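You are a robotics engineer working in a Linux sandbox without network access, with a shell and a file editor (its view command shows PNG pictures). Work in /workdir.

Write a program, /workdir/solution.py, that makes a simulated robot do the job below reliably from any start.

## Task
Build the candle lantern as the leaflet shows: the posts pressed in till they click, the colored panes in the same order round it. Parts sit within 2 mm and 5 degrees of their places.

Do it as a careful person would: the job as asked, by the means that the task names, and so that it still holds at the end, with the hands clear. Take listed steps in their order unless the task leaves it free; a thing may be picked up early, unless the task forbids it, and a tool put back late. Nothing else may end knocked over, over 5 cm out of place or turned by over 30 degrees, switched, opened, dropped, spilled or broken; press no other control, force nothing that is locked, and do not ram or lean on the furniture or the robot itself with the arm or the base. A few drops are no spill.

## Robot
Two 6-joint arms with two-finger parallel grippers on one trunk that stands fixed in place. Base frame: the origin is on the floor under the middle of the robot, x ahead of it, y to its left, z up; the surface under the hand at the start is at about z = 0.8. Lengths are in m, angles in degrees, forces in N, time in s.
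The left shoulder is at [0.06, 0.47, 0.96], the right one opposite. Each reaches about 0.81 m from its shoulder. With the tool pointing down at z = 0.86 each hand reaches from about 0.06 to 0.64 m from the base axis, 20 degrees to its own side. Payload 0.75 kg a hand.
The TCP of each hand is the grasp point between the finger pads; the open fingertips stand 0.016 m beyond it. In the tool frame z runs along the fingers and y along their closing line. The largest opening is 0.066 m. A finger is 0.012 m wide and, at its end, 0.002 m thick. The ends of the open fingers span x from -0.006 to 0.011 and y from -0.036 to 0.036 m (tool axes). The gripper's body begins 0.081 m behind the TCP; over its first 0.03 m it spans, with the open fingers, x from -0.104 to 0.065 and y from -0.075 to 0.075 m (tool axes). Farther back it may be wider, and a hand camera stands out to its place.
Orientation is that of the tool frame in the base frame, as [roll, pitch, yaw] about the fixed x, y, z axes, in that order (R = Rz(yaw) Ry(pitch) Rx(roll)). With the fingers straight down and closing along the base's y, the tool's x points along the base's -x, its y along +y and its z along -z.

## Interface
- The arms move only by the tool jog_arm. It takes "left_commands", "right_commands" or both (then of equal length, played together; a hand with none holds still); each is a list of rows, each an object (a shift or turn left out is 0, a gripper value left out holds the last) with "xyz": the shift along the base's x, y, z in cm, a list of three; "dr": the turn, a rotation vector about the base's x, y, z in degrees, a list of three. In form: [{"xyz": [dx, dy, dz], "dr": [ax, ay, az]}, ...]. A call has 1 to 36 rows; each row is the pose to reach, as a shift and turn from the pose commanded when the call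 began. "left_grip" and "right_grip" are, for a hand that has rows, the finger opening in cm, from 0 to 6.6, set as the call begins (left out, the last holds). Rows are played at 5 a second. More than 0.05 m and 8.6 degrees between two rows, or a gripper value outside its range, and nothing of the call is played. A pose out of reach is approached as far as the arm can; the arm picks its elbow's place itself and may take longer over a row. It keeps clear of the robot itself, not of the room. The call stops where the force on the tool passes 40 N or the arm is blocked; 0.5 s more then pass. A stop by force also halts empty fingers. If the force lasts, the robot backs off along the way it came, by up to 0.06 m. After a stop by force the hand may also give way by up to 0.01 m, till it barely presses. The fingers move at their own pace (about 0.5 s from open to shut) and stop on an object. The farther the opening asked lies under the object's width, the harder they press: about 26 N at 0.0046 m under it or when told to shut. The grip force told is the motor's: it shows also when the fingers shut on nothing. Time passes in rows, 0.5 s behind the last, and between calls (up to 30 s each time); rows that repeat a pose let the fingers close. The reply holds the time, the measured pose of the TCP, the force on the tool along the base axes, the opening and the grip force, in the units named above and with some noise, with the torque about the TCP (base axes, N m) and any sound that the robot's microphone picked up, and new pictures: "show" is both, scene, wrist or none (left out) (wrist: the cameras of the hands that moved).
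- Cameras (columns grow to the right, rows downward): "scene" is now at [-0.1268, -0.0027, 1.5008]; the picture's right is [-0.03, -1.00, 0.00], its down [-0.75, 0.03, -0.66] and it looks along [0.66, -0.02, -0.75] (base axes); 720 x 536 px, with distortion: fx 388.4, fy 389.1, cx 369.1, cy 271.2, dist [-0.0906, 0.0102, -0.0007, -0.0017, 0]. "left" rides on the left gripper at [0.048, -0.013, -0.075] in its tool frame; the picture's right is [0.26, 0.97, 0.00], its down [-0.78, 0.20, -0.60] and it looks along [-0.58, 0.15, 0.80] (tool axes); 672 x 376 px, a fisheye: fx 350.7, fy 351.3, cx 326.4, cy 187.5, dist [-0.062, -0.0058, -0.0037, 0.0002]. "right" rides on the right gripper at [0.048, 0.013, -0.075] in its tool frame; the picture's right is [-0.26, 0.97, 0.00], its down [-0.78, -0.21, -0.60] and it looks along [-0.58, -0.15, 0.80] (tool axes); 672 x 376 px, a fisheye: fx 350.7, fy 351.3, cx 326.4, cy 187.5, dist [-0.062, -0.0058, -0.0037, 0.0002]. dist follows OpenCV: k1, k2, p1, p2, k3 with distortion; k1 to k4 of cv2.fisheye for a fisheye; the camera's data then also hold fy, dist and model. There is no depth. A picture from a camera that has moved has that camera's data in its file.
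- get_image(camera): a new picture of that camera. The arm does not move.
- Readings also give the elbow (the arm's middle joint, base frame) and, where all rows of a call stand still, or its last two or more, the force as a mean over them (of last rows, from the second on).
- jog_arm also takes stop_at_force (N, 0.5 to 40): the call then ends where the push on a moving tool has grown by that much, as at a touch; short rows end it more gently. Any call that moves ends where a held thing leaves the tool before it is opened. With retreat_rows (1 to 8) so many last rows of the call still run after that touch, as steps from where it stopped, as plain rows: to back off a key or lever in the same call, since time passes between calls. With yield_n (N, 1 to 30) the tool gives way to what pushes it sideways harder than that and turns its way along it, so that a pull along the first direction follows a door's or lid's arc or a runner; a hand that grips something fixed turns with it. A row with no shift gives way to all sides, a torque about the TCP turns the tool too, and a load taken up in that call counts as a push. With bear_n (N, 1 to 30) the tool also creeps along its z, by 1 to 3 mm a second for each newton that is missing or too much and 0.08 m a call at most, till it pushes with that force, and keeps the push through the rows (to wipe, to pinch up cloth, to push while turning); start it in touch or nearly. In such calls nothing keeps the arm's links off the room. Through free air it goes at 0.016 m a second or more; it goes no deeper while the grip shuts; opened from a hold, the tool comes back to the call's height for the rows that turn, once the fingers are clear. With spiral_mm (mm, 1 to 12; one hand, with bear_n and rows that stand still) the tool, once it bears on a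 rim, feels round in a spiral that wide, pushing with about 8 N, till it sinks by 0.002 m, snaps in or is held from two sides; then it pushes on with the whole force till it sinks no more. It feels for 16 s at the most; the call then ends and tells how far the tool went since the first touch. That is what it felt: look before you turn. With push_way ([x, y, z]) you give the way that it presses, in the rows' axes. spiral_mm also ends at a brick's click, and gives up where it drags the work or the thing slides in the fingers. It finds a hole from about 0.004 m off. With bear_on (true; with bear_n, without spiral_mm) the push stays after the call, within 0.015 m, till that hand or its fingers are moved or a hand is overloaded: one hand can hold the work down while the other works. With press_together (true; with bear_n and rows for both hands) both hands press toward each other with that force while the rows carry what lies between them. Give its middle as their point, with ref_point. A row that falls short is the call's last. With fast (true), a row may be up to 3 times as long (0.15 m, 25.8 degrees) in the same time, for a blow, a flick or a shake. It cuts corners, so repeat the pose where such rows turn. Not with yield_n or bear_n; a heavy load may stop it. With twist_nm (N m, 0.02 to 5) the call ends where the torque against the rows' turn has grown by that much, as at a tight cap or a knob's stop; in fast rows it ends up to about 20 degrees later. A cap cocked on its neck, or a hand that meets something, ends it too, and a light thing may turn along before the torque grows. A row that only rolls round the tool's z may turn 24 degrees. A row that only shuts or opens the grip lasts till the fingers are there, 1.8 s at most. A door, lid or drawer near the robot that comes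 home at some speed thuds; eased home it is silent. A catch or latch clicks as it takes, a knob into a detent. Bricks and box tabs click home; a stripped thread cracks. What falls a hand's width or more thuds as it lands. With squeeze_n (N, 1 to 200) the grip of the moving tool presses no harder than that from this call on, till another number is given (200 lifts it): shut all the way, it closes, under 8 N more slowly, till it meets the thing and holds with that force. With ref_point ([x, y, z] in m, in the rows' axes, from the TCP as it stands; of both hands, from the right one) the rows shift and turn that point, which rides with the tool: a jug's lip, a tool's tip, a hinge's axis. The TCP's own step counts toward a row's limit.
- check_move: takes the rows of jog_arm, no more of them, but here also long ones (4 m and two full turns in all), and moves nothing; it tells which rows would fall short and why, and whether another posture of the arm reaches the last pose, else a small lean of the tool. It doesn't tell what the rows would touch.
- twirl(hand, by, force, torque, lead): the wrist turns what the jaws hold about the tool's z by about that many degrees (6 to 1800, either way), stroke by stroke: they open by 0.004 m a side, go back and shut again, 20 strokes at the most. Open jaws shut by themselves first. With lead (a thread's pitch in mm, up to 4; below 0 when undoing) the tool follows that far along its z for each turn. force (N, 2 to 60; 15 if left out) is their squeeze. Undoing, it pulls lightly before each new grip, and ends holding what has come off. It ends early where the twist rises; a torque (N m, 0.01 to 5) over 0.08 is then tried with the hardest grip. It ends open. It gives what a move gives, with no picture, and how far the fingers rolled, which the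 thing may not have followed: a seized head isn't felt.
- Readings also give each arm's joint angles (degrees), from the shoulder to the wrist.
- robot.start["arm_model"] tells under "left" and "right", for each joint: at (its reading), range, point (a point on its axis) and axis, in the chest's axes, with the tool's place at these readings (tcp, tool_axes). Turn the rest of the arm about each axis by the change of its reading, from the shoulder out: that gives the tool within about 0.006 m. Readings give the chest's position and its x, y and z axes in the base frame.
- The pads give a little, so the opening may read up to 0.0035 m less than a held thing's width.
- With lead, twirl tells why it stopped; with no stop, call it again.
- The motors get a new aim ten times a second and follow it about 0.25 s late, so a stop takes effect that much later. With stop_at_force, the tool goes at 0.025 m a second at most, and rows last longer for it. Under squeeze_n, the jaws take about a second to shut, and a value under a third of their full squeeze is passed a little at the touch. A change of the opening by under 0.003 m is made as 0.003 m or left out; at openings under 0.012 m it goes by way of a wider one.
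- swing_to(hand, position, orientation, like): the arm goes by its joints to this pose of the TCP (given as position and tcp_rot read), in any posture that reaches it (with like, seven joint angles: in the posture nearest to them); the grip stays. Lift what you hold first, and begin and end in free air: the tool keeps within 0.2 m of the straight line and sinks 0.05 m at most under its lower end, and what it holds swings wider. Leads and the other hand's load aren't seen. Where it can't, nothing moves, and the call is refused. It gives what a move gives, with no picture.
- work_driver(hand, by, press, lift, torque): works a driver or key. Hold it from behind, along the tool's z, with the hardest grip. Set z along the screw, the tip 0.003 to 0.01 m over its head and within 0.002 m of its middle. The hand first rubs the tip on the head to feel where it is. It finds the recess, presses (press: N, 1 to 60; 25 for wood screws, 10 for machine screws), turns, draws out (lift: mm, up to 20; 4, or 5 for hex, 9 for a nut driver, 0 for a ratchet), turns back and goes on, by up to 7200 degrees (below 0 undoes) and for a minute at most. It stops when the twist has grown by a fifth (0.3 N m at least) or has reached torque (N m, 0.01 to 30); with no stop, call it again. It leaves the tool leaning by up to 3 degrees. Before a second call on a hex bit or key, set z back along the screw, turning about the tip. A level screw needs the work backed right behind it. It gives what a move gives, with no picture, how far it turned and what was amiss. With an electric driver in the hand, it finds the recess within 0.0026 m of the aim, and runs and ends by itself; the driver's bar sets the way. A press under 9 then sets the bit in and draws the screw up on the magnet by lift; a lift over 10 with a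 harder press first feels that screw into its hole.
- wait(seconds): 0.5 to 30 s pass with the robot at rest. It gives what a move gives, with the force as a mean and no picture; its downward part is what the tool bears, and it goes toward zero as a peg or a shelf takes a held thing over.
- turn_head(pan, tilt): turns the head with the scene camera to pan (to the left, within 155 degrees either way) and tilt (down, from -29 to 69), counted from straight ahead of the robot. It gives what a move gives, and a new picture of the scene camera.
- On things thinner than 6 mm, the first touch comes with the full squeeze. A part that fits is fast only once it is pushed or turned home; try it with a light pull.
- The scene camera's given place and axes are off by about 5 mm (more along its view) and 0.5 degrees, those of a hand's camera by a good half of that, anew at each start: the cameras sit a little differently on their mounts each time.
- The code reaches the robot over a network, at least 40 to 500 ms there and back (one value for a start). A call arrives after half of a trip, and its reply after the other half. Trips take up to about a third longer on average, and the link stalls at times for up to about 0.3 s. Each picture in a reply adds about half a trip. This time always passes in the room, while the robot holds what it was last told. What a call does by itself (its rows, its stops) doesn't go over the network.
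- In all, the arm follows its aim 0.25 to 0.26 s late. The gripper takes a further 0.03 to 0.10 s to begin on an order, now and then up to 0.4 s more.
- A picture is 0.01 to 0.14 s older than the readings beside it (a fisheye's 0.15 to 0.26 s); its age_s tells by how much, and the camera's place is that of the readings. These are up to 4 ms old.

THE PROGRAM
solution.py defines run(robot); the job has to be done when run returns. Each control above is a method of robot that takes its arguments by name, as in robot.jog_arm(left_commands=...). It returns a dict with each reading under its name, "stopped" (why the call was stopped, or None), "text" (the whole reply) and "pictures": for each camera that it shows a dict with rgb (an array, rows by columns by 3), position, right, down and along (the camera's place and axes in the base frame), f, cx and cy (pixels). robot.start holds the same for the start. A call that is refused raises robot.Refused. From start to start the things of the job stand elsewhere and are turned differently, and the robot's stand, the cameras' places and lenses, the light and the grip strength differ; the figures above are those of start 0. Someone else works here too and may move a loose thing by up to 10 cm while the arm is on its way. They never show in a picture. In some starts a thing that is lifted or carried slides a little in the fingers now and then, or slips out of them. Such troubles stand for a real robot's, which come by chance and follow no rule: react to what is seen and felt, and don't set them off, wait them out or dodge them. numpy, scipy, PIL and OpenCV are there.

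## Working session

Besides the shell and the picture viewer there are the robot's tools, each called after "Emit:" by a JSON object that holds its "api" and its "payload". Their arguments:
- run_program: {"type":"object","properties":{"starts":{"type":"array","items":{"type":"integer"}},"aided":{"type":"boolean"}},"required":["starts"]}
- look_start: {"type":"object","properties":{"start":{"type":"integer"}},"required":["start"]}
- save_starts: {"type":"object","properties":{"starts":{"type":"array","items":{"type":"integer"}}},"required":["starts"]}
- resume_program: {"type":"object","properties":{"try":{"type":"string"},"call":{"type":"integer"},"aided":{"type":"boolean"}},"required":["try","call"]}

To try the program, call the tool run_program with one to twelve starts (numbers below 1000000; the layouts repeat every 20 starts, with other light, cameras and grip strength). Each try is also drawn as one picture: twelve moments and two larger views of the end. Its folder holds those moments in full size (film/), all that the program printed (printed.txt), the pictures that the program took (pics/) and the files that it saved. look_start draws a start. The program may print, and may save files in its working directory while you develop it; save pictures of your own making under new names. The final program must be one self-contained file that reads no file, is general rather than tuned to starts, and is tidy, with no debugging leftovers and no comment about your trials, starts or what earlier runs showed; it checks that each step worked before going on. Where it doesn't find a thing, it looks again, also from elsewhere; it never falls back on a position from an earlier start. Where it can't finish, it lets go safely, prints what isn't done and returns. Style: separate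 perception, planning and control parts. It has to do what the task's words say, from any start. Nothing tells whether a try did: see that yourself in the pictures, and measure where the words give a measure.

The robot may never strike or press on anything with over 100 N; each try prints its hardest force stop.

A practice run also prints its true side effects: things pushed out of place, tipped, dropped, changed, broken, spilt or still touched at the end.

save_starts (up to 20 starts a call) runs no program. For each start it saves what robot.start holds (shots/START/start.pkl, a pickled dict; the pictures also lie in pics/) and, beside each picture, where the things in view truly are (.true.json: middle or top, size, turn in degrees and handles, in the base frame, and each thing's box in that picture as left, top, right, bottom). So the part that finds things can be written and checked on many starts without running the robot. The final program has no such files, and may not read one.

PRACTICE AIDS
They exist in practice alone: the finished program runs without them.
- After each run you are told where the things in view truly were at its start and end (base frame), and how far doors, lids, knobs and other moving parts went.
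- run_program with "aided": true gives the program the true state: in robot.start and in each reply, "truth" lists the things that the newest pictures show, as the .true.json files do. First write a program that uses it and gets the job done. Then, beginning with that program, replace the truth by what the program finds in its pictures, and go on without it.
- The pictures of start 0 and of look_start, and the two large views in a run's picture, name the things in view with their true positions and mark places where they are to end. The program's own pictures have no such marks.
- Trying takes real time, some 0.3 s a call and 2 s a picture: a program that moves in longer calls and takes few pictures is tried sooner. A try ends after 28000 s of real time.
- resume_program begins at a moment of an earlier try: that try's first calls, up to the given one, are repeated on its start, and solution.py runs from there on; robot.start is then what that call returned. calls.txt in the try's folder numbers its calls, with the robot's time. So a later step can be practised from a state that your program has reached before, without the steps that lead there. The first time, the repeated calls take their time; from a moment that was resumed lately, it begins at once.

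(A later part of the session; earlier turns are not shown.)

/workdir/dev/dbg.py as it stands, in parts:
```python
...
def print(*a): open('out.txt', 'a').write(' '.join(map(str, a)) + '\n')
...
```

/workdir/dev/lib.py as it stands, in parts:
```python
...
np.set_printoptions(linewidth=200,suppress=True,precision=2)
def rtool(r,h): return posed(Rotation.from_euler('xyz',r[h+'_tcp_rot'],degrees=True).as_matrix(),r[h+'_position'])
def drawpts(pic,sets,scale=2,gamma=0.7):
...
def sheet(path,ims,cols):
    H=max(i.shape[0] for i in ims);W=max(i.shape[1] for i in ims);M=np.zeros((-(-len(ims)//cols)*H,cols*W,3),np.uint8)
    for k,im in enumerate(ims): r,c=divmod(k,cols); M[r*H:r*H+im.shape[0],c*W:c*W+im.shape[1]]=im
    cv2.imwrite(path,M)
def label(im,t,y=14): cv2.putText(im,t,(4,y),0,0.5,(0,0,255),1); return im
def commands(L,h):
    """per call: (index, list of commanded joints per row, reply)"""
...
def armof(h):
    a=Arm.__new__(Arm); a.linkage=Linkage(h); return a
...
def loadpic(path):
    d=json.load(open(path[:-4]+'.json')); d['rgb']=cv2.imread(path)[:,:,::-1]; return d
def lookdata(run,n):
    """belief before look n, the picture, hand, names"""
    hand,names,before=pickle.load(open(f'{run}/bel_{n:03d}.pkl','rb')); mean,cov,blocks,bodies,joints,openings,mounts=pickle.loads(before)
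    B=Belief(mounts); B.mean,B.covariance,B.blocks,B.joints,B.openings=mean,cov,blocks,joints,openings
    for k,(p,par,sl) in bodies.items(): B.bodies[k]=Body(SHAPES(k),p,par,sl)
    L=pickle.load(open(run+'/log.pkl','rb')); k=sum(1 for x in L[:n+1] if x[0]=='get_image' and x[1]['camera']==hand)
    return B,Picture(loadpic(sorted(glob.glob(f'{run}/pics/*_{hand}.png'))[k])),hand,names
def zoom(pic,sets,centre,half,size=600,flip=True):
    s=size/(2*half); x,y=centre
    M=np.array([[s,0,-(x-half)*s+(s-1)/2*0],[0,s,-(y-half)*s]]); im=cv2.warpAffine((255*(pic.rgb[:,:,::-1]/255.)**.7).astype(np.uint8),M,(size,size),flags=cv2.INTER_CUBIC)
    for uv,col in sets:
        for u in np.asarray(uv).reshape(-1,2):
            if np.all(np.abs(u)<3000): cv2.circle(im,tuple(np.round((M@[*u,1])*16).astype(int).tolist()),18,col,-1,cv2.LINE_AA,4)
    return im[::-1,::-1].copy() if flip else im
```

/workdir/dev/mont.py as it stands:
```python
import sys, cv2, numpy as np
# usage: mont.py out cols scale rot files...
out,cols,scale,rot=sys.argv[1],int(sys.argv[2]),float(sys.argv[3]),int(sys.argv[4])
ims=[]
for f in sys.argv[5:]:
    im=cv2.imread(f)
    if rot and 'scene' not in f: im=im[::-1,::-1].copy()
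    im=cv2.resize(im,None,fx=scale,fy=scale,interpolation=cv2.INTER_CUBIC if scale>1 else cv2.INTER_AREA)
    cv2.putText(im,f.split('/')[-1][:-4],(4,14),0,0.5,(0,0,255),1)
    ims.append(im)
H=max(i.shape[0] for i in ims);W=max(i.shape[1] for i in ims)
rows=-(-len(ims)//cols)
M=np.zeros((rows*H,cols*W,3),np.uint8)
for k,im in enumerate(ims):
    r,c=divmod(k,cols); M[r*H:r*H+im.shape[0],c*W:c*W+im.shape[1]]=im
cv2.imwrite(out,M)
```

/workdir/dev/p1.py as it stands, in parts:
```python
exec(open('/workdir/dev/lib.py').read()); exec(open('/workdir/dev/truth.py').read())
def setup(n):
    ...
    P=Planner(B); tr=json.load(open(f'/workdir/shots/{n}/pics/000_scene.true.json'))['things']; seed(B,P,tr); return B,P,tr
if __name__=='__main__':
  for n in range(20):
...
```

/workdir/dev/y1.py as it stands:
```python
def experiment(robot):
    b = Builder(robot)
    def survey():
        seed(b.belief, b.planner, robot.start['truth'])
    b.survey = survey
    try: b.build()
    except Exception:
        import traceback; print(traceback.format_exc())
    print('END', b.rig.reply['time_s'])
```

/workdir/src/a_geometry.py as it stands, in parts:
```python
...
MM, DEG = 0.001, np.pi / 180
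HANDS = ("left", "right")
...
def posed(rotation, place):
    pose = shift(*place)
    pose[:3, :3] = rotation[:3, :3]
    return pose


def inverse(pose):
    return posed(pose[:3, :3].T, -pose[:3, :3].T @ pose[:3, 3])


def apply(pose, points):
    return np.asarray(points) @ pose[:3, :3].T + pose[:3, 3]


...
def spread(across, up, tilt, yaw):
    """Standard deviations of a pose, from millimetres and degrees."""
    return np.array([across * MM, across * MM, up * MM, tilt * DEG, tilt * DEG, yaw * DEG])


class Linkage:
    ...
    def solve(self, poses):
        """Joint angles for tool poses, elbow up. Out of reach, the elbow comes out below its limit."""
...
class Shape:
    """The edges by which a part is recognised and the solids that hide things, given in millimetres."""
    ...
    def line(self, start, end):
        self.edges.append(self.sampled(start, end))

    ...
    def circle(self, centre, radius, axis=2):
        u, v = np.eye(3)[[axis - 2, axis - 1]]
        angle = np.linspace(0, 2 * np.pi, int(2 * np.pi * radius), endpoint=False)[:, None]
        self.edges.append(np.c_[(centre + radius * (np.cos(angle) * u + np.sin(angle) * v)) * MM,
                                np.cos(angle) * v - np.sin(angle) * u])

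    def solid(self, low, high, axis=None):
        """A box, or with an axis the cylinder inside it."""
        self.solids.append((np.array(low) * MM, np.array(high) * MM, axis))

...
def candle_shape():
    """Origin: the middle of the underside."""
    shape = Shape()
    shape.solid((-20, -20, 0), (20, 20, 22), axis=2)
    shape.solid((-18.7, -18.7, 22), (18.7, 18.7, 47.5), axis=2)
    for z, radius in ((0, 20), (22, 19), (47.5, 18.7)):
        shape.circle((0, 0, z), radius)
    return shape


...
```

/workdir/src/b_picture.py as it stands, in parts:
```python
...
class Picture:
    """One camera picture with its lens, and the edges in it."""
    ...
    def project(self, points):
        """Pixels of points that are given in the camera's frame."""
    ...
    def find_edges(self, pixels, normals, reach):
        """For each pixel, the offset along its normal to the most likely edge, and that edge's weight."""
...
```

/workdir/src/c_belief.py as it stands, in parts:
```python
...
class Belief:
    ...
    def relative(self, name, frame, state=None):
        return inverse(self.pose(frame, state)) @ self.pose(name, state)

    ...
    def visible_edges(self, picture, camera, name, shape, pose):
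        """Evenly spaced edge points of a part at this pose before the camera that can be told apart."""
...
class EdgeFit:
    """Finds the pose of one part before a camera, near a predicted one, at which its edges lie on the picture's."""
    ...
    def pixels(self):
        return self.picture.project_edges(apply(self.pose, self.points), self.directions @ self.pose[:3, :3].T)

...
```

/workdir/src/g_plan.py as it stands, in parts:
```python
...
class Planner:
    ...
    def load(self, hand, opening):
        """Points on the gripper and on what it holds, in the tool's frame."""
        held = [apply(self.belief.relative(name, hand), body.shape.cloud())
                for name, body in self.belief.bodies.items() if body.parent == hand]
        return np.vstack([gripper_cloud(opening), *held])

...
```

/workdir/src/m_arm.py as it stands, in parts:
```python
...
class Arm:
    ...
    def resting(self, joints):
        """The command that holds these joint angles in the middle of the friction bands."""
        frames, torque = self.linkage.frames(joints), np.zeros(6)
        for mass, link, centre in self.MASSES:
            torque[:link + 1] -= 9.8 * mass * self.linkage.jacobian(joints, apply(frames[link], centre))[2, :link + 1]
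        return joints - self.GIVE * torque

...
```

View /workdir/tmp/p.png

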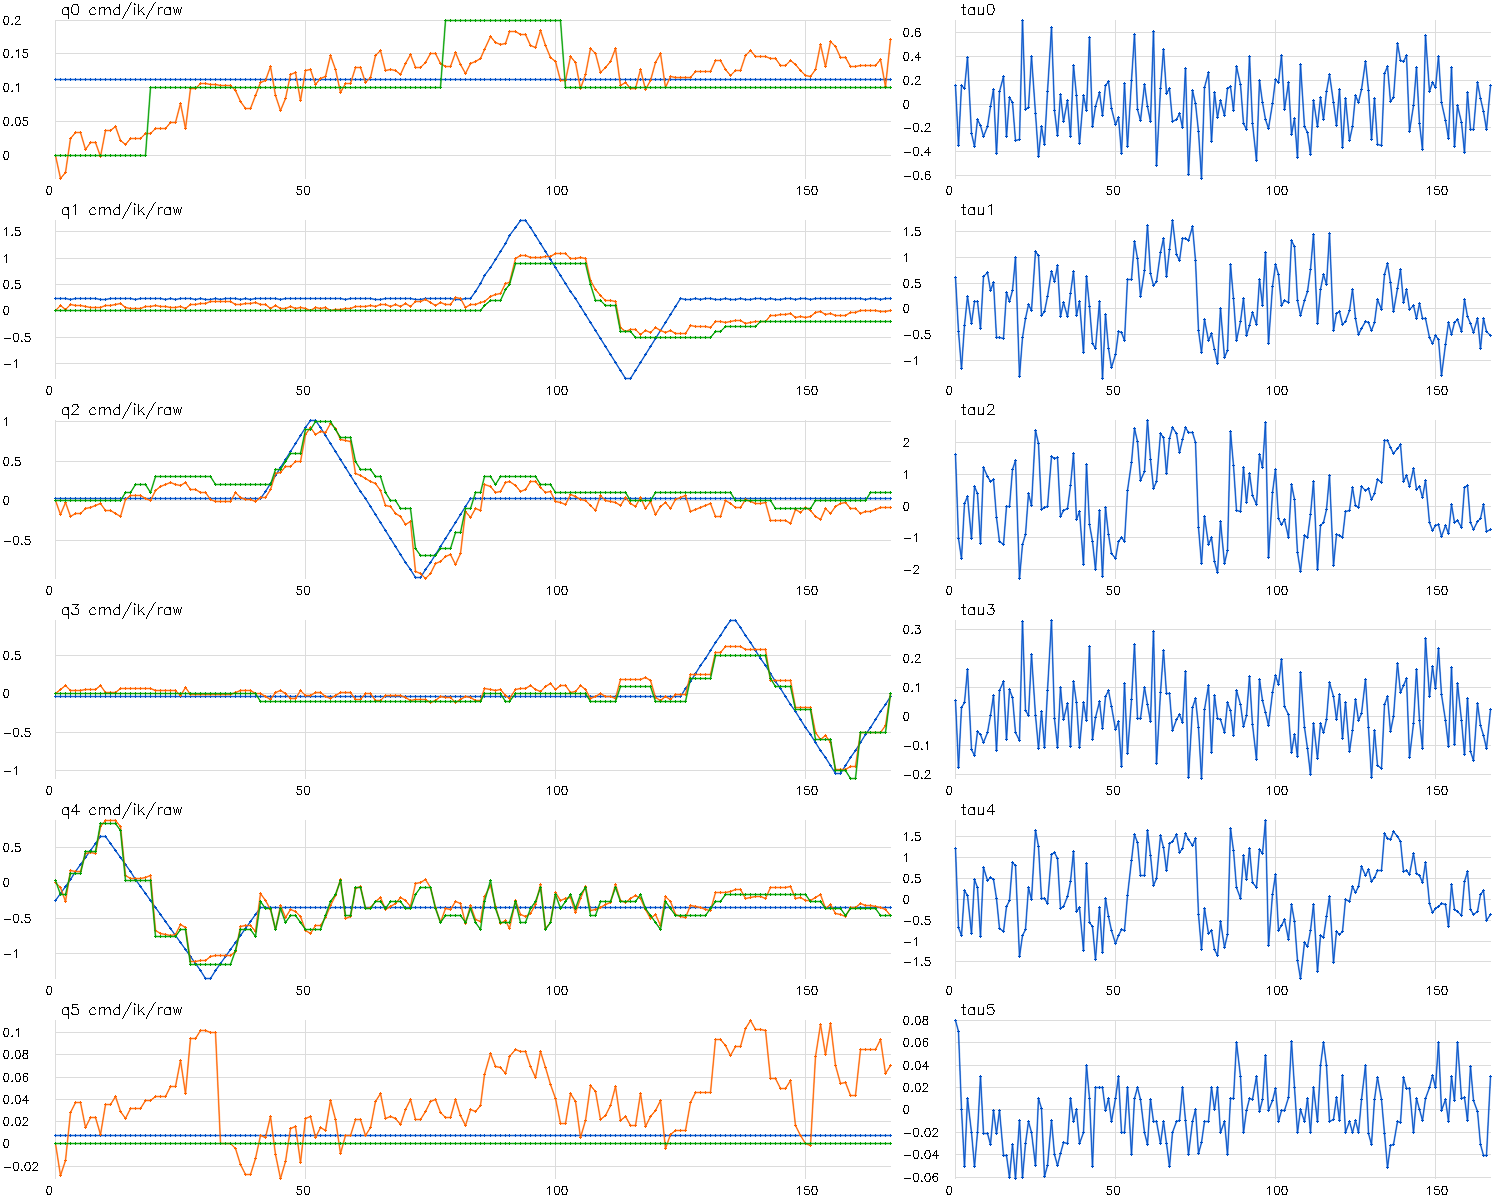

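```bash
cd /workdir && cat > dev/an8.py <<'EOF'
exec(open('/workdir/dev/lib.py').read())
def campose(f):
    d=json.load(open(f)); return posed(Rotation.from_matrix(np.array([d['right'],d['down'],d['along']]).T).as_matrix(),d['position'])
def hovers(run):
    L=pickle.load(open(run+'/log.pkl','rb')); out=[]
    for h in HANDS:
        A=armof(h); K=A.linkage; files=sorted(glob.glob(f'{run}/pics/*_{h}.json')); M=inverse(rtool(L[0][2],h))@campose(files[0])
        idx=[i for i,x in enumerate(L) if x[0]=='get_image' and x[1]['camera']==h]; Q={i:K.solve(campose(f)@inverse(M)) for i,f in zip(idx,files[1:])}
        for i,C,r in commands(L,h):
            if len(C)==6 and i+1 in Q and i-1 in Q and np.allclose(C[0],C[1],atol=1e-4) and np.allclose(C[4],C[5],atol=1e-4):
                q0=Q[i-1]; q1=Q[i+1]
                out.append((h=='left',(C[-1]-A.resting(q0))/DEG,(q1-q0)/DEG,(q1-K.solve(rtool(r,h)))/DEG,(campose(files[1+idx.index(i+1)])@inverse(M)-rtool(r,h))[:3,3]/MM))
    return out
if __name__=='__main__':
    D=sum((hovers(r) for r in sys.argv[1:]),[])
    im=np.full((420,1260,3),255,np.uint8)
    for k,(j,s) in enumerate(((0,300),(3,140),(5,140))):
        cx,cy=210+420*k,210
        for g in np.arange(-1.4,1.41,.1 if j==0 else .2):
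            if abs(g*s)<205: c=(0,0,0) if abs(g)<.01 else (220,220,220); cv2.line(im,(int(cx+g*s),5),(int(cx+g*s),415),c); cv2.line(im,(cx-205,int(cy-g*s)),(cx+205,int(cy-g*s)),c)
        for left,c,d,*_ in D:
            if abs(c[j]*s)<205: cv2.circle(im,(int(cx+c[j]*s),int(cy-d[j]*s)),3,(255,0,0) if left else (0,0,255),-1)
    cv2.imwrite('/workdir/tmp/p.png',im); print(len(D)); E=np.array([np.r_[d[3],d[4]] for d in D]); print('pic-reply mean',E.mean(0),'sd',E.std(0))
EOF
python3 dev/an8.py runs/018_start0 runs/018_start11 && cat runs/018_start0/pics/010_left.json; python3 -c "
import pickle;L=pickle.load(open('/workdir/runs/018_start0/log.pkl','rb'));print({k:v for k,v in L[5][2].items() if k!='truth'})"
```

```text
107
pic-reply mean [ 0.01  0.11 -0.23  0.01  0.1   0.11 -0.02 -0.14  0.1 ] sd [0.03 0.24 0.48 0.08 0.23 0.12 0.34 0.36 0.4 ]
{'stopped': None, 'text': 'taken', 'taken': ''}cat: runs/018_start0/pics/010_left.json: No such file or directory
```

View /workdir/tmp/p.png

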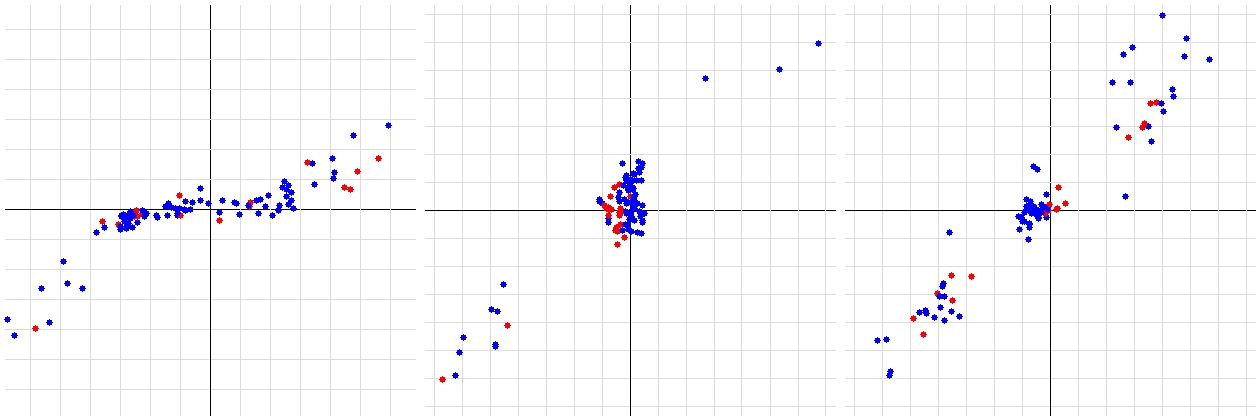

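```bash
cd /workdir && ls runs/018_start0/pics | head -12 | tr '\n' ' '; cat runs/018_start0/pics/$(ls runs/018_start0/pics | grep 'left.json' | sed -n 5p); echo; cat > dev/an9.py <<'EOF'
__name__='x'
exec(open('/workdir/dev/an8.py').read())
run=sys.argv[1]; L=pickle.load(open(run+'/log.pkl','rb'))
for h in sys.argv[2:]:
    A=armof(h); K=A.linkage; files=sorted(glob.glob(f'{run}/pics/*_{h}.json')); M=inverse(rtool(L[0][2],h))@campose(files[0])
    idx=[i for i,x in enumerate(L) if x[0]=='get_image' and x[1]['camera']==h]
    for i,f in list(zip(idx,files[1:]))[:26]:
        r=L[i-1][2]; T=campose(f)@inverse(M); d=json.load(open(f))
        print(i,len(L[i-1][1].get(h+'_commands',[])),'dpos',(T-rtool(r,h))[:3,3]/MM,'dq',(K.solve(T)-K.solve(rtool(r,h)))/DEG,d.get('age_s'),d.get('time_s'),r['time_s'])
EOF
python3 dev/an9.py runs/018_start0 left
```

```text
000_left.json 000_left.png 000_right.json 000_right.png 000_scene.json 000_scene.png 006_left.json 006_left.png 009_left.json 009_left.png 012_left.json 012_left.png {"position": [0.3157, 0.327, 0.9481], "right": [-0.2882, 0.9547, -0.0748], "down": [0.5887, 0.2383, 0.7725], "along": [0.7552, 0.1785, -0.6307], "f": 350.7, "cx": 326.4, "cy": 187.5, "fy": 351.3, "dist": [-0.062, -0.0058, -0.0037, 0.0002], "model": "fisheye", "age_s": 0.206}
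5 15 dpos [ 0.47 -0.68 -0.03] dq [-0.03  0.1  -0.17  0.09 -0.03  0.  ] 0.202 None 13.0
7 14 dpos [-0.13 -0.97  0.17] dq [ 0.    0.12 -0.24  0.2   0.09 -0.  ] 0.229 None 17.4
9 23 dpos [0.2  0.14 0.1 ] dq [ 0.04 -0.05  0.06 -0.2  -0.11  0.17] 0.206 None 24.0
11 5 dpos [ 0.02  0.15 -0.  ] dq [-0.   -0.03  0.05 -0.07 -0.06  0.1 ] 0.206 None 27.6
15 6 dpos [-0.29  0.46 -0.24] dq [-0.06  0.02 -0.    0.07  0.11  0.01] 0.231 None 34.6
18 3 dpos [ 0.1  -0.54  0.42] dq [-0.04  0.02 -0.08  0.21 -0.01 -0.03] 0.213 None 44.9
20 6 dpos [-0.08 -0.58  0.38] dq [-0.03  0.04 -0.12  0.22  0.05 -0.08] 0.225 None 47.7
22 6 dpos [-0.3  -0.99 -0.15] dq [ 0.03  0.14 -0.21  0.17  0.07  0.05] 0.232 None 50.5
24 6 dpos [-0.14 -0.7   0.16] dq [-0.02  0.08 -0.14  0.23  0.05 -0.02] 0.223 None 53.6
28 8 dpos [ 0.02 -0.81  0.2 ] dq [-0.01  0.1  -0.19  0.17  0.05 -0.01] 0.203 None 60.1
30 13 dpos [-0.23 -1.17  0.15] dq [ 0.06  0.06 -0.12  0.18  0.02  0.03] 0.2 None 64.5
32 5 dpos [-0.16 -1.19 -0.1 ] dq [ 0.05  0.1  -0.14  0.19  0.02  0.11] 0.215 None 67.0
36 8 dpos [ 0.04 -1.09 -0.09] dq [ 0.02  0.1  -0.15  0.22  0.01 -0.02] 0.214 None 74.0
38 34 dpos [-1.38 -0.67  0.13] dq [ 0.1   0.1  -0.22  0.15  0.23  0.17] 0.211 None 82.7
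40 6 dpos [-1.17 -0.53  0.12] dq [ 0.06  0.09 -0.18  0.19  0.21  0.1 ] 0.2 None 86.0
42 6 dpos [-1.15 -0.43  0.2 ] dq [ 0.09  0.08 -0.18  0.11  0.24  0.15] 0.21 None 89.0
44 6 dpos [-1.12 -0.17  0.19] dq [ 0.06 -0.03  0.02  0.14  0.09  0.1 ] 0.22 None 92.0
53 8 dpos [-1.17 -0.49  0.22] dq [ 0.07  0.04 -0.12  0.16  0.15  0.12] 0.203 None 106.8
55 33 dpos [-0.33 -0.98  0.14] dq [ 0.08  0.06 -0.12  0.14  0.13  0.11] 0.23 None 115.0
57 5 dpos [-0.29 -0.77  0.22] dq [ 0.06  0.01 -0.07  0.12  0.07  0.11] 0.217 None 117.8
61 8 dpos [-0.14 -0.95  0.11] dq [ 0.04  0.06 -0.12  0.19  0.09 -0.01] 0.201 None 124.5
63 31 dpos [-0.81 -0.47  0.08] dq [ 0.08  0.05 -0.1   0.08  0.16  0.1 ] 0.205 None 132.6
65 6 dpos [-0.98 -0.22  0.12] dq [ 0.05  0.01 -0.04  0.15  0.17  0.04] 0.2 None 135.8
67 6 dpos [-1.16 -0.54  0.04] dq [ 0.09  0.04 -0.08  0.16  0.17  0.05] 0.201 None 138.9
69 6 dpos [-0.97 -0.61  0.35] dq [ 0.08  0.07 -0.2   0.15  0.3   0.06] 0.23 None 142.3
76 8 dpos [-1.35 -0.58  0.  ] dq [ 0.11  0.01 -0.02  0.14  0.12  0.16] 0.223 None 153.7
```

```bash
cd /workdir && grep "  look" runs/018_start0/out.txt | awk '$2>=190' | cut -c1-170 | awk 'NR%3==1'; python3 dev/mont.py tmp/m.jpg 2 0.55 0 runs/018_start0/ov_{197,225,255,285,305,311}_right.jpg 2>&1 | tail -1; ls runs/018_start0/ov_[23]* | tr '\n' ' ' | sed 's/runs.018_start0.ov_//g;s/_right.jpg//g'
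```

```text
  look 190 right pink pane:89/0.99
  look 197 right pink pane:86/0.94 plinth:100/1.00 fourth post:27/0.93 third post:82/0.95 second post:10/0.00 first post:16/1.00
  look 205 right blue pane:86/0.85 yellow pane:112/0.95 green pane:55/0.91
  look 213 right blue pane:97/0.91 plinth:0/0.00 fourth post:2/0.00 third post:89/0.98 second post:0/0.00 first post:0/0.00
  look 219 right blue pane:97/0.91 plinth:0/0.00 fourth post:6/0.00 third post:108/0.97 second post:0/0.00 first post:0/0.00
  look 225 right blue pane:97/0.90 plinth:0/0.00 fourth post:7/0.00 third post:114/0.98 second post:0/0.00 first post:0/0.00
  look 233 right green pane:126/0.98 yellow pane:61/0.93
  look 243 right green pane:93/0.91 plinth:59/0.95 fourth post:76/0.99 third post:4/0.00 second post:14/0.86 first post:26/0.85
  look 249 right green pane:94/0.90 plinth:66/0.95 fourth post:85/0.91 third post:7/0.00 second post:12/0.92 first post:21/0.90
  look 255 right green pane:94/0.94 plinth:72/1.00 fourth post:85/0.91 third post:6/0.00 second post:10/0.00 first post:18/0.94
  look 264 right yellow pane:92/0.90
  look 273 right yellow pane:93/0.92 plinth:0/0.00 fourth post:31/0.90 third post:0/0.00 second post:35/0.97 first post:0/0.00
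  look 279 right yellow pane:89/0.98 plinth:0/0.00 fourth post:37/0.92 third post:0/0.00 second post:40/0.93 first post:0/0.00
  look 285 right yellow pane:90/0.92 plinth:0/0.00 fourth post:21/0.90 third post:0/0.00 second post:30/0.97 first post:0/0.00
  look 293 right top:296/0.92
  look 301 right top:268/0.90 plinth:6/0.00 fourth post:11/0.00 third post:0/0.00 second post:0/0.00 first post:0/0.00
  look 307 right top:270/0.91 plinth:7/0.00 fourth post:9/0.00 third post:0/0.00 second post:0/0.00 first post:0/0.00
203 205 207 211 213 215 217 219 221 223 225 227 231 233 235 239 243 245 247 249 251 253 255 257 261 264 266 270 273 275 277 279 281 283 285 287 291 293 295 299 301 303 305 307 311 
```

View /workdir/tmp/m.jpg

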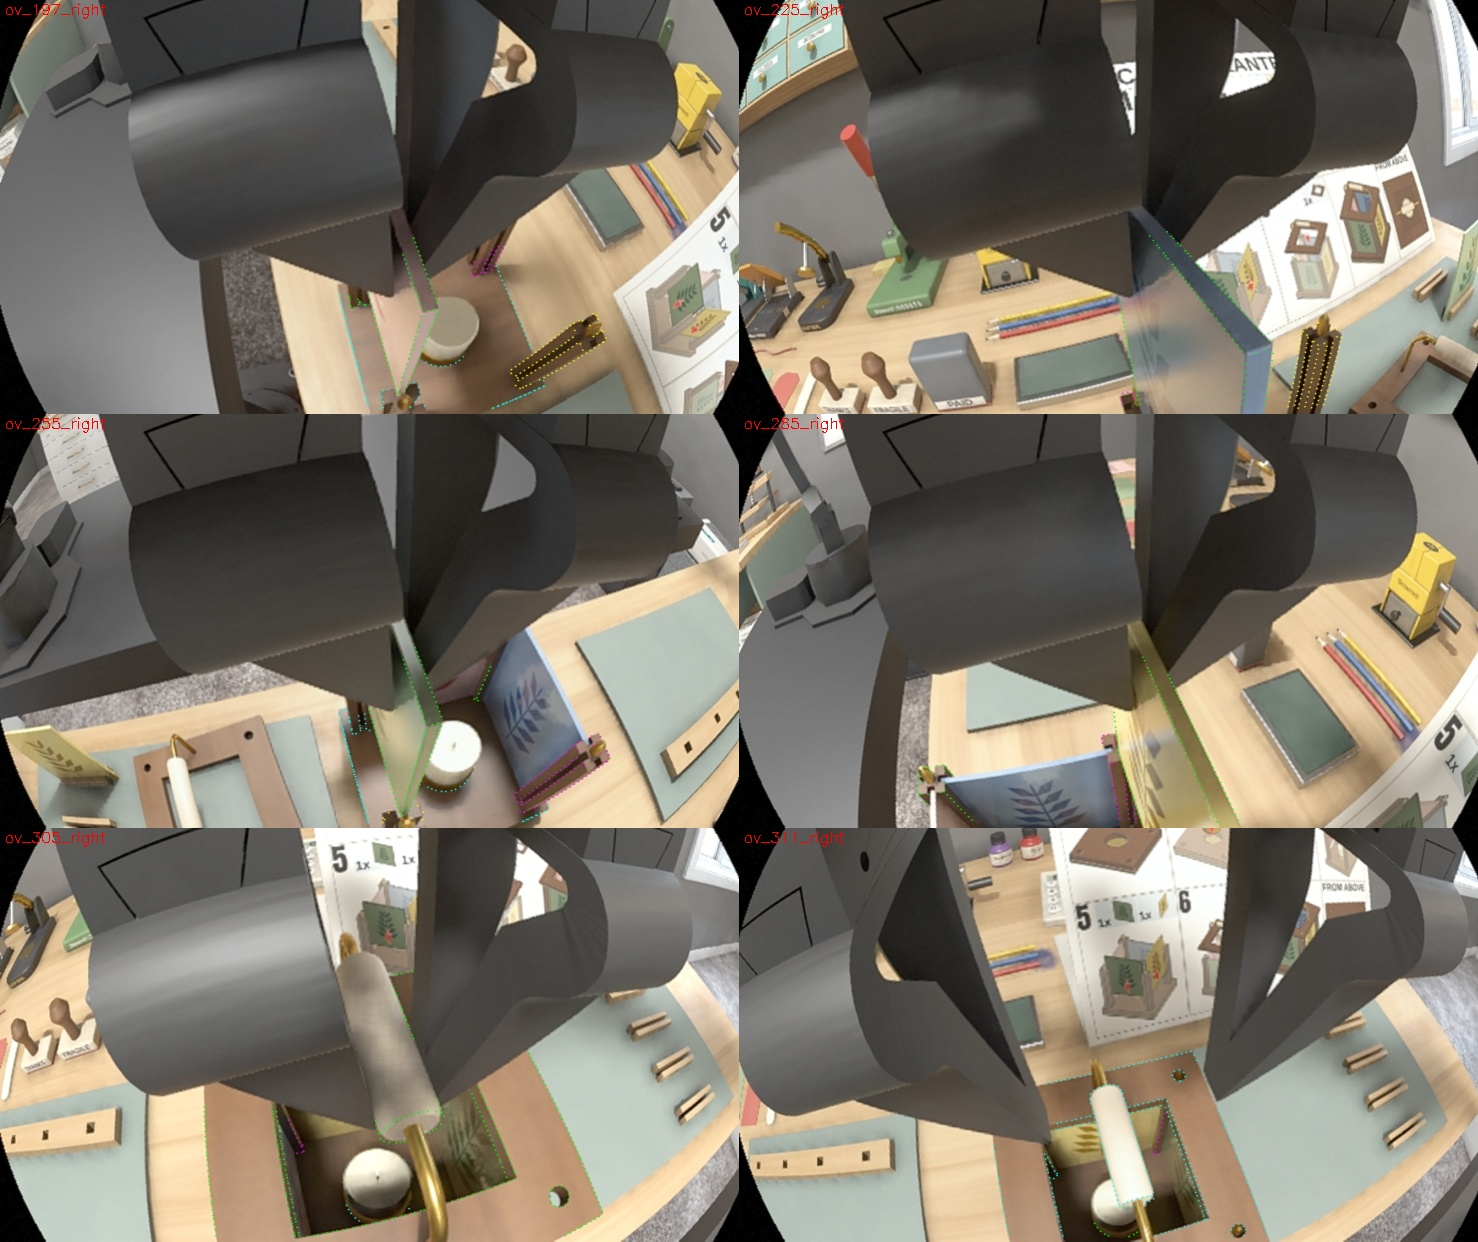

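```bash
cd /workdir && python3 dev/mont.py tmp/m.jpg 2 0.55 0 runs/018_start11/ov_{011,019,025,029}_left.jpg 2>&1 | tail -1
```

```text
(no output)
```

View /workdir/tmp/m.jpg

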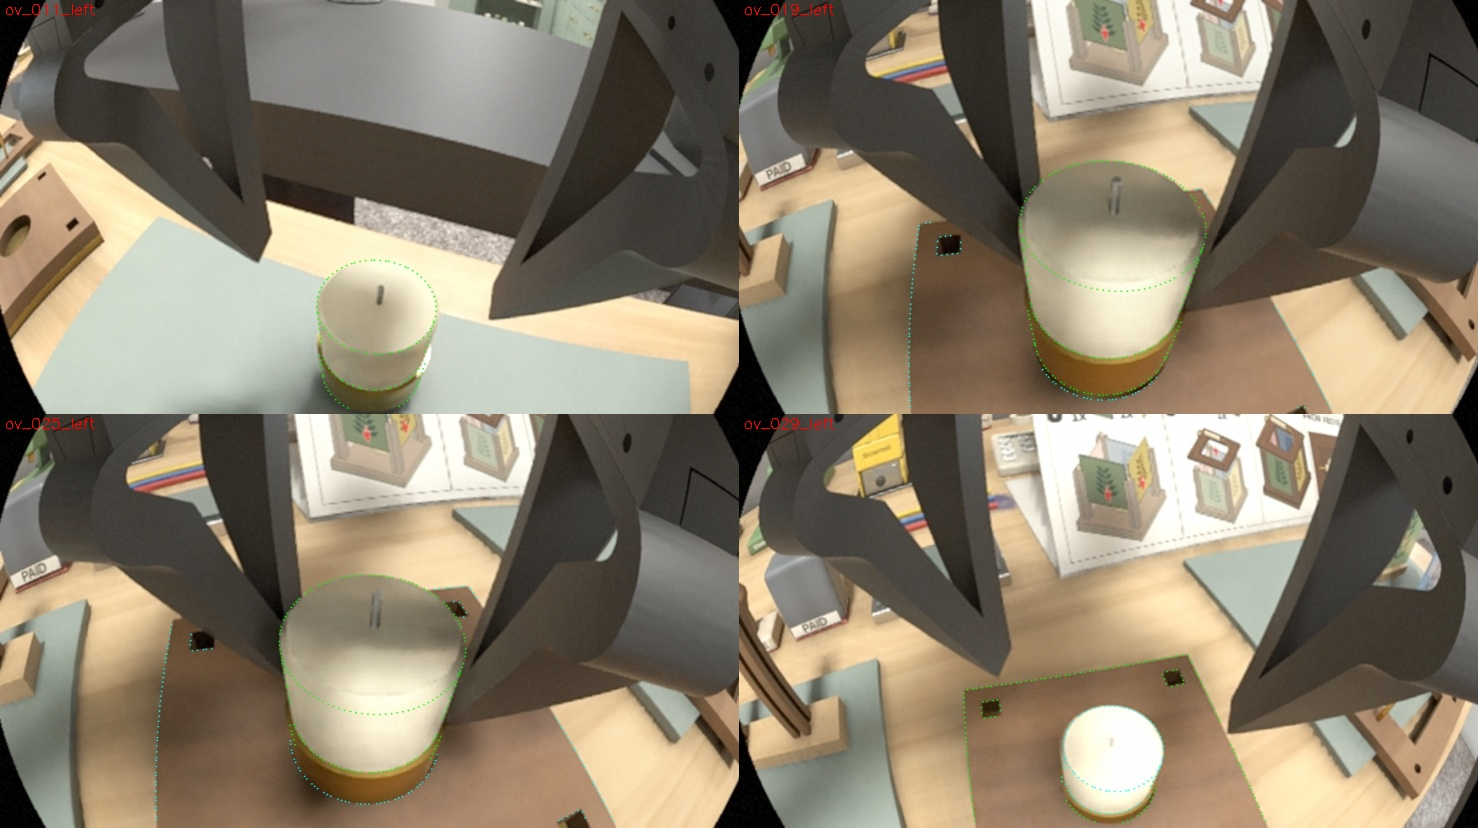

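```bash
cd /workdir && cat > dev/c1.py <<'EOF'
exec(open('/workdir/dev/lib.py').read())
ims=[]
for run,n in (('runs/018_start11',19),('runs/018_start0',18),('runs/018_start0',11)):
    B,pic,hand,names=lookdata(run,n); T=B.relative('candle',(hand,'mount')); c=pic.project(apply(T,(0,0,.03)))
    ims.append(zoom(pic,[],c,125 if n>12 else 85,620))
sheet('tmp/m.jpg',ims,3)
EOF
python3 dev/c1.py
```

```text
(no output)
```

View /workdir/tmp/m.jpg

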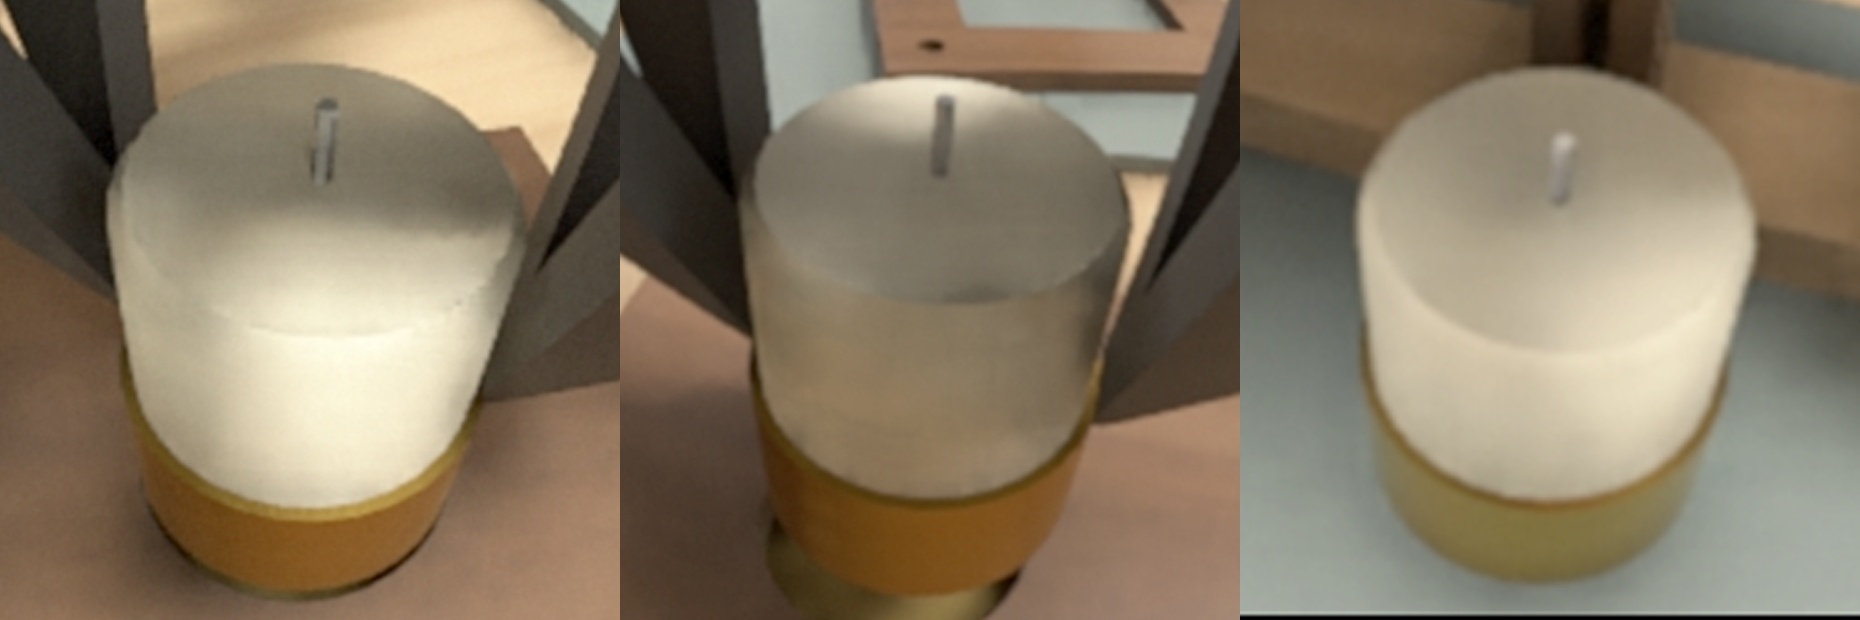

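```bash
cd /workdir && cat > dev/c2.py <<'EOF'
exec(open('/workdir/dev/lib.py').read())
def model(p):
    z1,r1,z2,r2,r3,z3=p; s=Shape(); s.solid((-20,-20,0),(20,20,z1),axis=2); s.solid((-r3,-r3,z1),(r3,r3,z3),axis=2)
    for z,r in ((0,20),(z1,r1),(z2,r2)): s.circle((0,0,z),r)
    return s
D=[lookdata(r,n) for r,ns in (('runs/018_start11',(9,11,15,17,19)),('runs/018_start0',(9,11,15,18,20))) for n in ns]
def score(p,show=False):
    s=model(p); tot=[]; ims=[]
    for B,pic,hand,names in D:
        cam=(hand,'mount'); T=B.relative('candle',cam)
        f=EdgeFit(pic,T,np.diag(spread(3,3,2,.1)**2),lambda pose:B.visible_edges(pic,cam,'candle',s,pose)); f.run(np.random.default_rng(0))
        px,nn=f.pixels(); o,w=pic.find_edges(px,nn,2); tot.append((np.mean((w>.05)*np.exp(-(o/.7)**2)),f.sighting.match))
        if show: ims.append(zoom(pic,[(px,(0,255,0))],px.mean(0),125,400))
    if show: sheet('tmp/m.jpg',ims,5); print(np.array(tot).T)
    return np.mean(tot,0)
p=np.array([22,19,48,17.6,19,46.5]); best=score(p)[0]; print(best)
for st in (.8,.4,.4,.2):
    for k in range(6):
        for d in (st,-st):
            q=p.copy(); q[k]+=d*(1 if k in(0,2,5) else .5); v=score(q)[0]
            if v>best: best,p=v,q; break
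    print(p,best)
score(p,True)
EOF
python3 dev/c2.py
```

```text
0.7319443924546455
[22.  19.  48.8 17.6 19.  47.3] 0.7396745525916842
[22.4 19.  49.2 17.6 19.  46.9] 0.747873031247406
[22.4 19.  48.8 17.4 19.  47.3] 0.7489846900687432
[22.4 19.  48.8 17.5 19.  47.5] 0.757529548603044
[[0.8  0.7  0.73 0.8  0.73 0.85 0.8  0.77 0.67 0.71]
 [0.94 0.86 0.91 0.95 0.91 0.95 0.92 0.93 0.88 0.87]]
```

View /workdir/tmp/m.jpg

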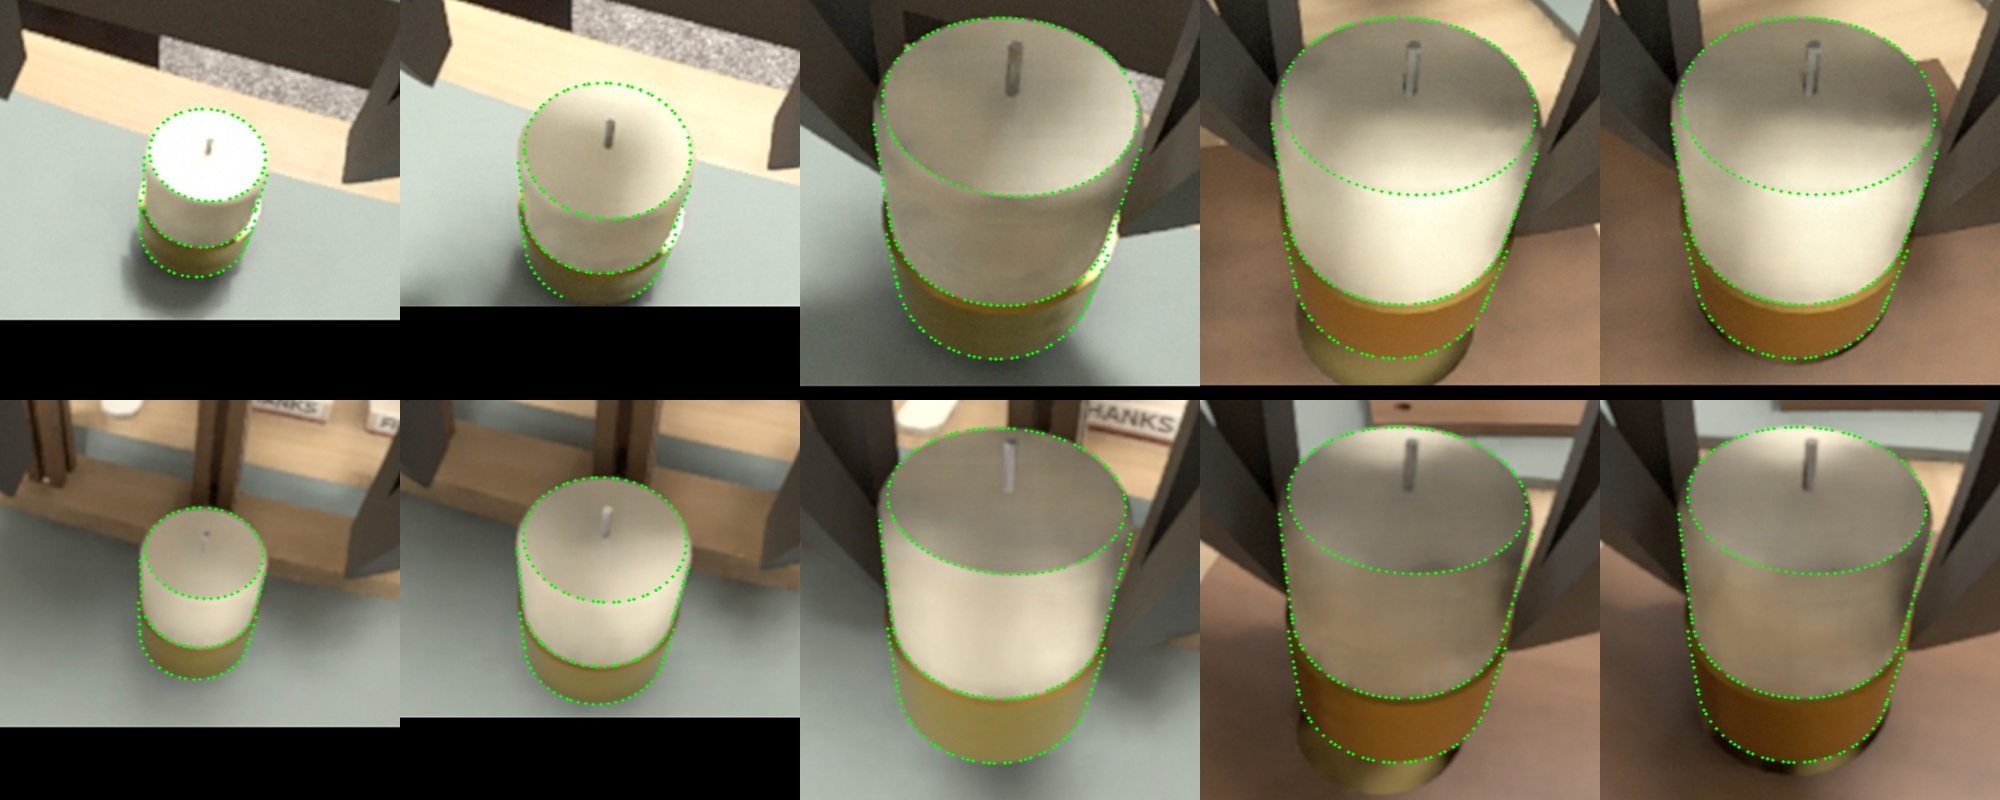

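Emit:
{"api": "save_starts", "payload": {"starts": [20,21,22,23,24,25,26,27,28,29,30,31,32,33,34,35,36,37,38,39]}}

```text
shots/20: start.pkl, pics/000_scene.true.json, pics/000_right.true.json, pics/000_left.true.json
shots/21: start.pkl, pics/000_scene.true.json, pics/000_right.true.json, pics/000_left.true.json
shots/22: start.pkl, pics/000_scene.true.json, pics/000_right.true.json, pics/000_left.true.json
shots/23: start.pkl, pics/000_scene.true.json, pics/000_right.true.json, pics/000_left.true.json
shots/24: start.pkl, pics/000_scene.true.json, pics/000_right.true.json, pics/000_left.true.json
shots/25: start.pkl, pics/000_scene.true.json, pics/000_right.true.json, pics/000_left.true.json
shots/26: start.pkl, pics/000_scene.true.json, pics/000_right.true.json, pics/000_left.true.json
shots/27: start.pkl, pics/000_scene.true.json, pics/000_right.true.json, pics/000_left.true.json
shots/28: start.pkl, pics/000_scene.true.json, pics/000_right.true.json, pics/000_left.true.json
shots/29: start.pkl, pics/000_scene.true.json, pics/000_right.true.json, pics/000_left.true.json
shots/30: start.pkl, pics/000_scene.true.json, pics/000_right.true.json, pics/000_left.true.json
shots/31: start.pkl, pics/000_scene.true.json, pics/000_right.true.json, pics/000_left.true.json
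shots/32: start.pkl, pics/000_scene.true.json, pics/000_right.true.json, pics/000_left.true.json
shots/33: start.pkl, pics/000_scene.true.json, pics/000_right.true.json, pics/000_left.true.json
shots/34: start.pkl, pics/000_scene.true.json, pics/000_right.true.json, pics/000_left.true.json
shots/35: start.pkl, pics/000_scene.true.json, pics/000_right.true.json, pics/000_left.true.json
shots/36: start.pkl, pics/000_scene.true.json, pics/000_right.true.json, pics/000_left.true.json
shots/37: start.pkl, pics/000_scene.true.json, pics/000_right.true.json, pics/000_left.true.json
shots/38: start.pkl, pics/000_scene.true.json, pics/000_right.true.json, pics/000_left.true.json
shots/39: start.pkl, pics/000_scene.true.json, pics/000_right.true.json, pics/000_left.true.json
```

Emit:
{"api": "save_starts", "payload": {"starts": [40,41,42,43,44,45,46,47,48,49,50,51,52,53,54,55,56,57,58,59]}}

```text
shots/40: start.pkl, pics/000_scene.true.json, pics/000_right.true.json, pics/000_left.true.json
shots/41: start.pkl, pics/000_scene.true.json, pics/000_right.true.json, pics/000_left.true.json
shots/42: start.pkl, pics/000_scene.true.json, pics/000_right.true.json, pics/000_left.true.json
shots/43: start.pkl, pics/000_scene.true.json, pics/000_right.true.json, pics/000_left.true.json
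shots/44: start.pkl, pics/000_scene.true.json, pics/000_right.true.json, pics/000_left.true.json
shots/45: start.pkl, pics/000_scene.true.json, pics/000_right.true.json, pics/000_left.true.json
shots/46: start.pkl, pics/000_scene.true.json, pics/000_right.true.json, pics/000_left.true.json
shots/47: start.pkl, pics/000_scene.true.json, pics/000_right.true.json, pics/000_left.true.json
shots/48: start.pkl, pics/000_scene.true.json, pics/000_right.true.json, pics/000_left.true.json
shots/49: start.pkl, pics/000_scene.true.json, pics/000_right.true.json, pics/000_left.true.json
shots/50: start.pkl, pics/000_scene.true.json, pics/000_right.true.json, pics/000_left.true.json
shots/51: start.pkl, pics/000_scene.true.json, pics/000_right.true.json, pics/000_left.true.json
shots/52: start.pkl, pics/000_scene.true.json, pics/000_right.true.json, pics/000_left.true.json
shots/53: start.pkl, pics/000_scene.true.json, pics/000_right.true.json, pics/000_left.true.json
shots/54: start.pkl, pics/000_scene.true.json, pics/000_right.true.json, pics/000_left.true.json
shots/55: start.pkl, pics/000_scene.true.json, pics/000_right.true.json, pics/000_left.true.json
shots/56: start.pkl, pics/000_scene.true.json, pics/000_right.true.json, pics/000_left.true.json
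shots/57: start.pkl, pics/000_scene.true.json, pics/000_right.true.json, pics/000_left.true.json
shots/58: start.pkl, pics/000_scene.true.json, pics/000_right.true.json, pics/000_left.true.json
shots/59: start.pkl, pics/000_scene.true.json, pics/000_right.true.json, pics/000_left.true.json
```

```bash
cd /workdir && python3 - <<'EOF'
s=open('src/a_geometry.py').read()
s=s.replace('''    shape.solid((-18.7, -18.7, 22), (18.7, 18.7, 47.5), axis=2)
    for z, radius in ((0, 20), (22, 19), (47.5, 18.7)):''','''    shape.solid((-19, -19, 22), (19, 19, 47), axis=2)
    for z, radius in ((0, 20), (22, 19), (48.3, 17.5)):''')
open('src/a_geometry.py','w').write(s)
EOF
```

```text
(no output)
```

```bash
cd /workdir && cat > dev/s1.py <<'EOF'
exec(open('/workdir/dev/lib.py').read())
def shot(n):
    return Picture(loadpic(f'/workdir/shots/{n}/pics/000_scene.png')), json.load(open(f'/workdir/shots/{n}/pics/000_scene.true.json'))['things']
if __name__=='__main__':
    ims=[]
    for n in range(20,40):
        pic,tr=shot(n); p=np.mean([t['centre'] for t in tr if t['name'].endswith(' pane')],0)
        c=pic.project(apply(inverse(pic.pose),p+(.24,.1,.07))); ims.append(label(zoom(pic,[],c,110,380,False)[30:330].copy(),str(n)))
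    sheet('tmp/m.jpg',ims,5)
    for n in (0,20,40,1,21,41): print(n,[(t['centre'],t['yaw']) for t in shot(n)[1] if t['name'] in('lantern plinth','votive candle')])
    print(np.array([[*pickle.load(open(f'shots/{n}/start.pkl','rb'))['left_position'],*pickle.load(open(f'shots/{n}/start.pkl','rb'))['right_position']] for n in range(60)]).T.round(2)[:,:20])
EOF
python3 dev/s1.py
```

```text
0 [([0.378, 0.016, 0.809], 165.0), ([0.39, 0.34, 0.832], 149.0)]
20 [([0.378, 0.016, 0.809], 165.0), ([0.39, 0.34, 0.832], 149.0)]
40 [([0.378, 0.016, 0.809], 165.0), ([0.39, 0.34, 0.832], 149.0)]
1 [([0.459, 0.122, 0.809], 3.0), ([0.468, 0.259, 0.828], -130.0)]
21 [([0.459, 0.122, 0.809], 3.0), ([0.468, 0.259, 0.828], -130.0)]
41 [([0.459, 0.122, 0.809], 3.0), ([0.468, 0.259, 0.828], -130.0)]
[[ 0.33  0.31  0.35  0.37  0.32  0.27  0.38  0.38  0.3   0.37  0.34  0.35  0.37  0.35  0.38  0.36  0.31  0.31  0.39  0.36]
 [ 0.13  0.17  0.04  0.19  0.15  0.11  0.65  0.63  0.19  0.65  0.69  0.03  0.2   0.69  0.64  0.21  0.17  0.17  0.28  0.21]
 [ 1.01  1.11  1.01  1.01  1.04  1.06  1.07  1.    1.09  1.    1.03  1.01  1.01  1.    1.    1.01  1.08  1.09  1.04  1.01]
 [ 0.3   0.35  0.3   0.34  0.34  0.31  0.29  0.35  0.34  0.35  0.31  0.32  0.33  0.36  0.35  0.32  0.31  0.27  0.34  0.34]
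 [-0.18 -0.06 -0.18 -0.1  -0.08 -0.17 -0.21 -0.27 -0.1  -0.22 -0.74 -0.26 -0.11 -0.22 -0.23 -0.14 -0.17 -0.11 -0.11 -0.7 ]
 [ 1.09  1.01  1.07  1.01  1.01  1.1   1.12  1.09  1.01  1.06  1.08  1.08  1.01  1.06  1.05  1.05  1.08  1.08  1.01  1.  ]]
```

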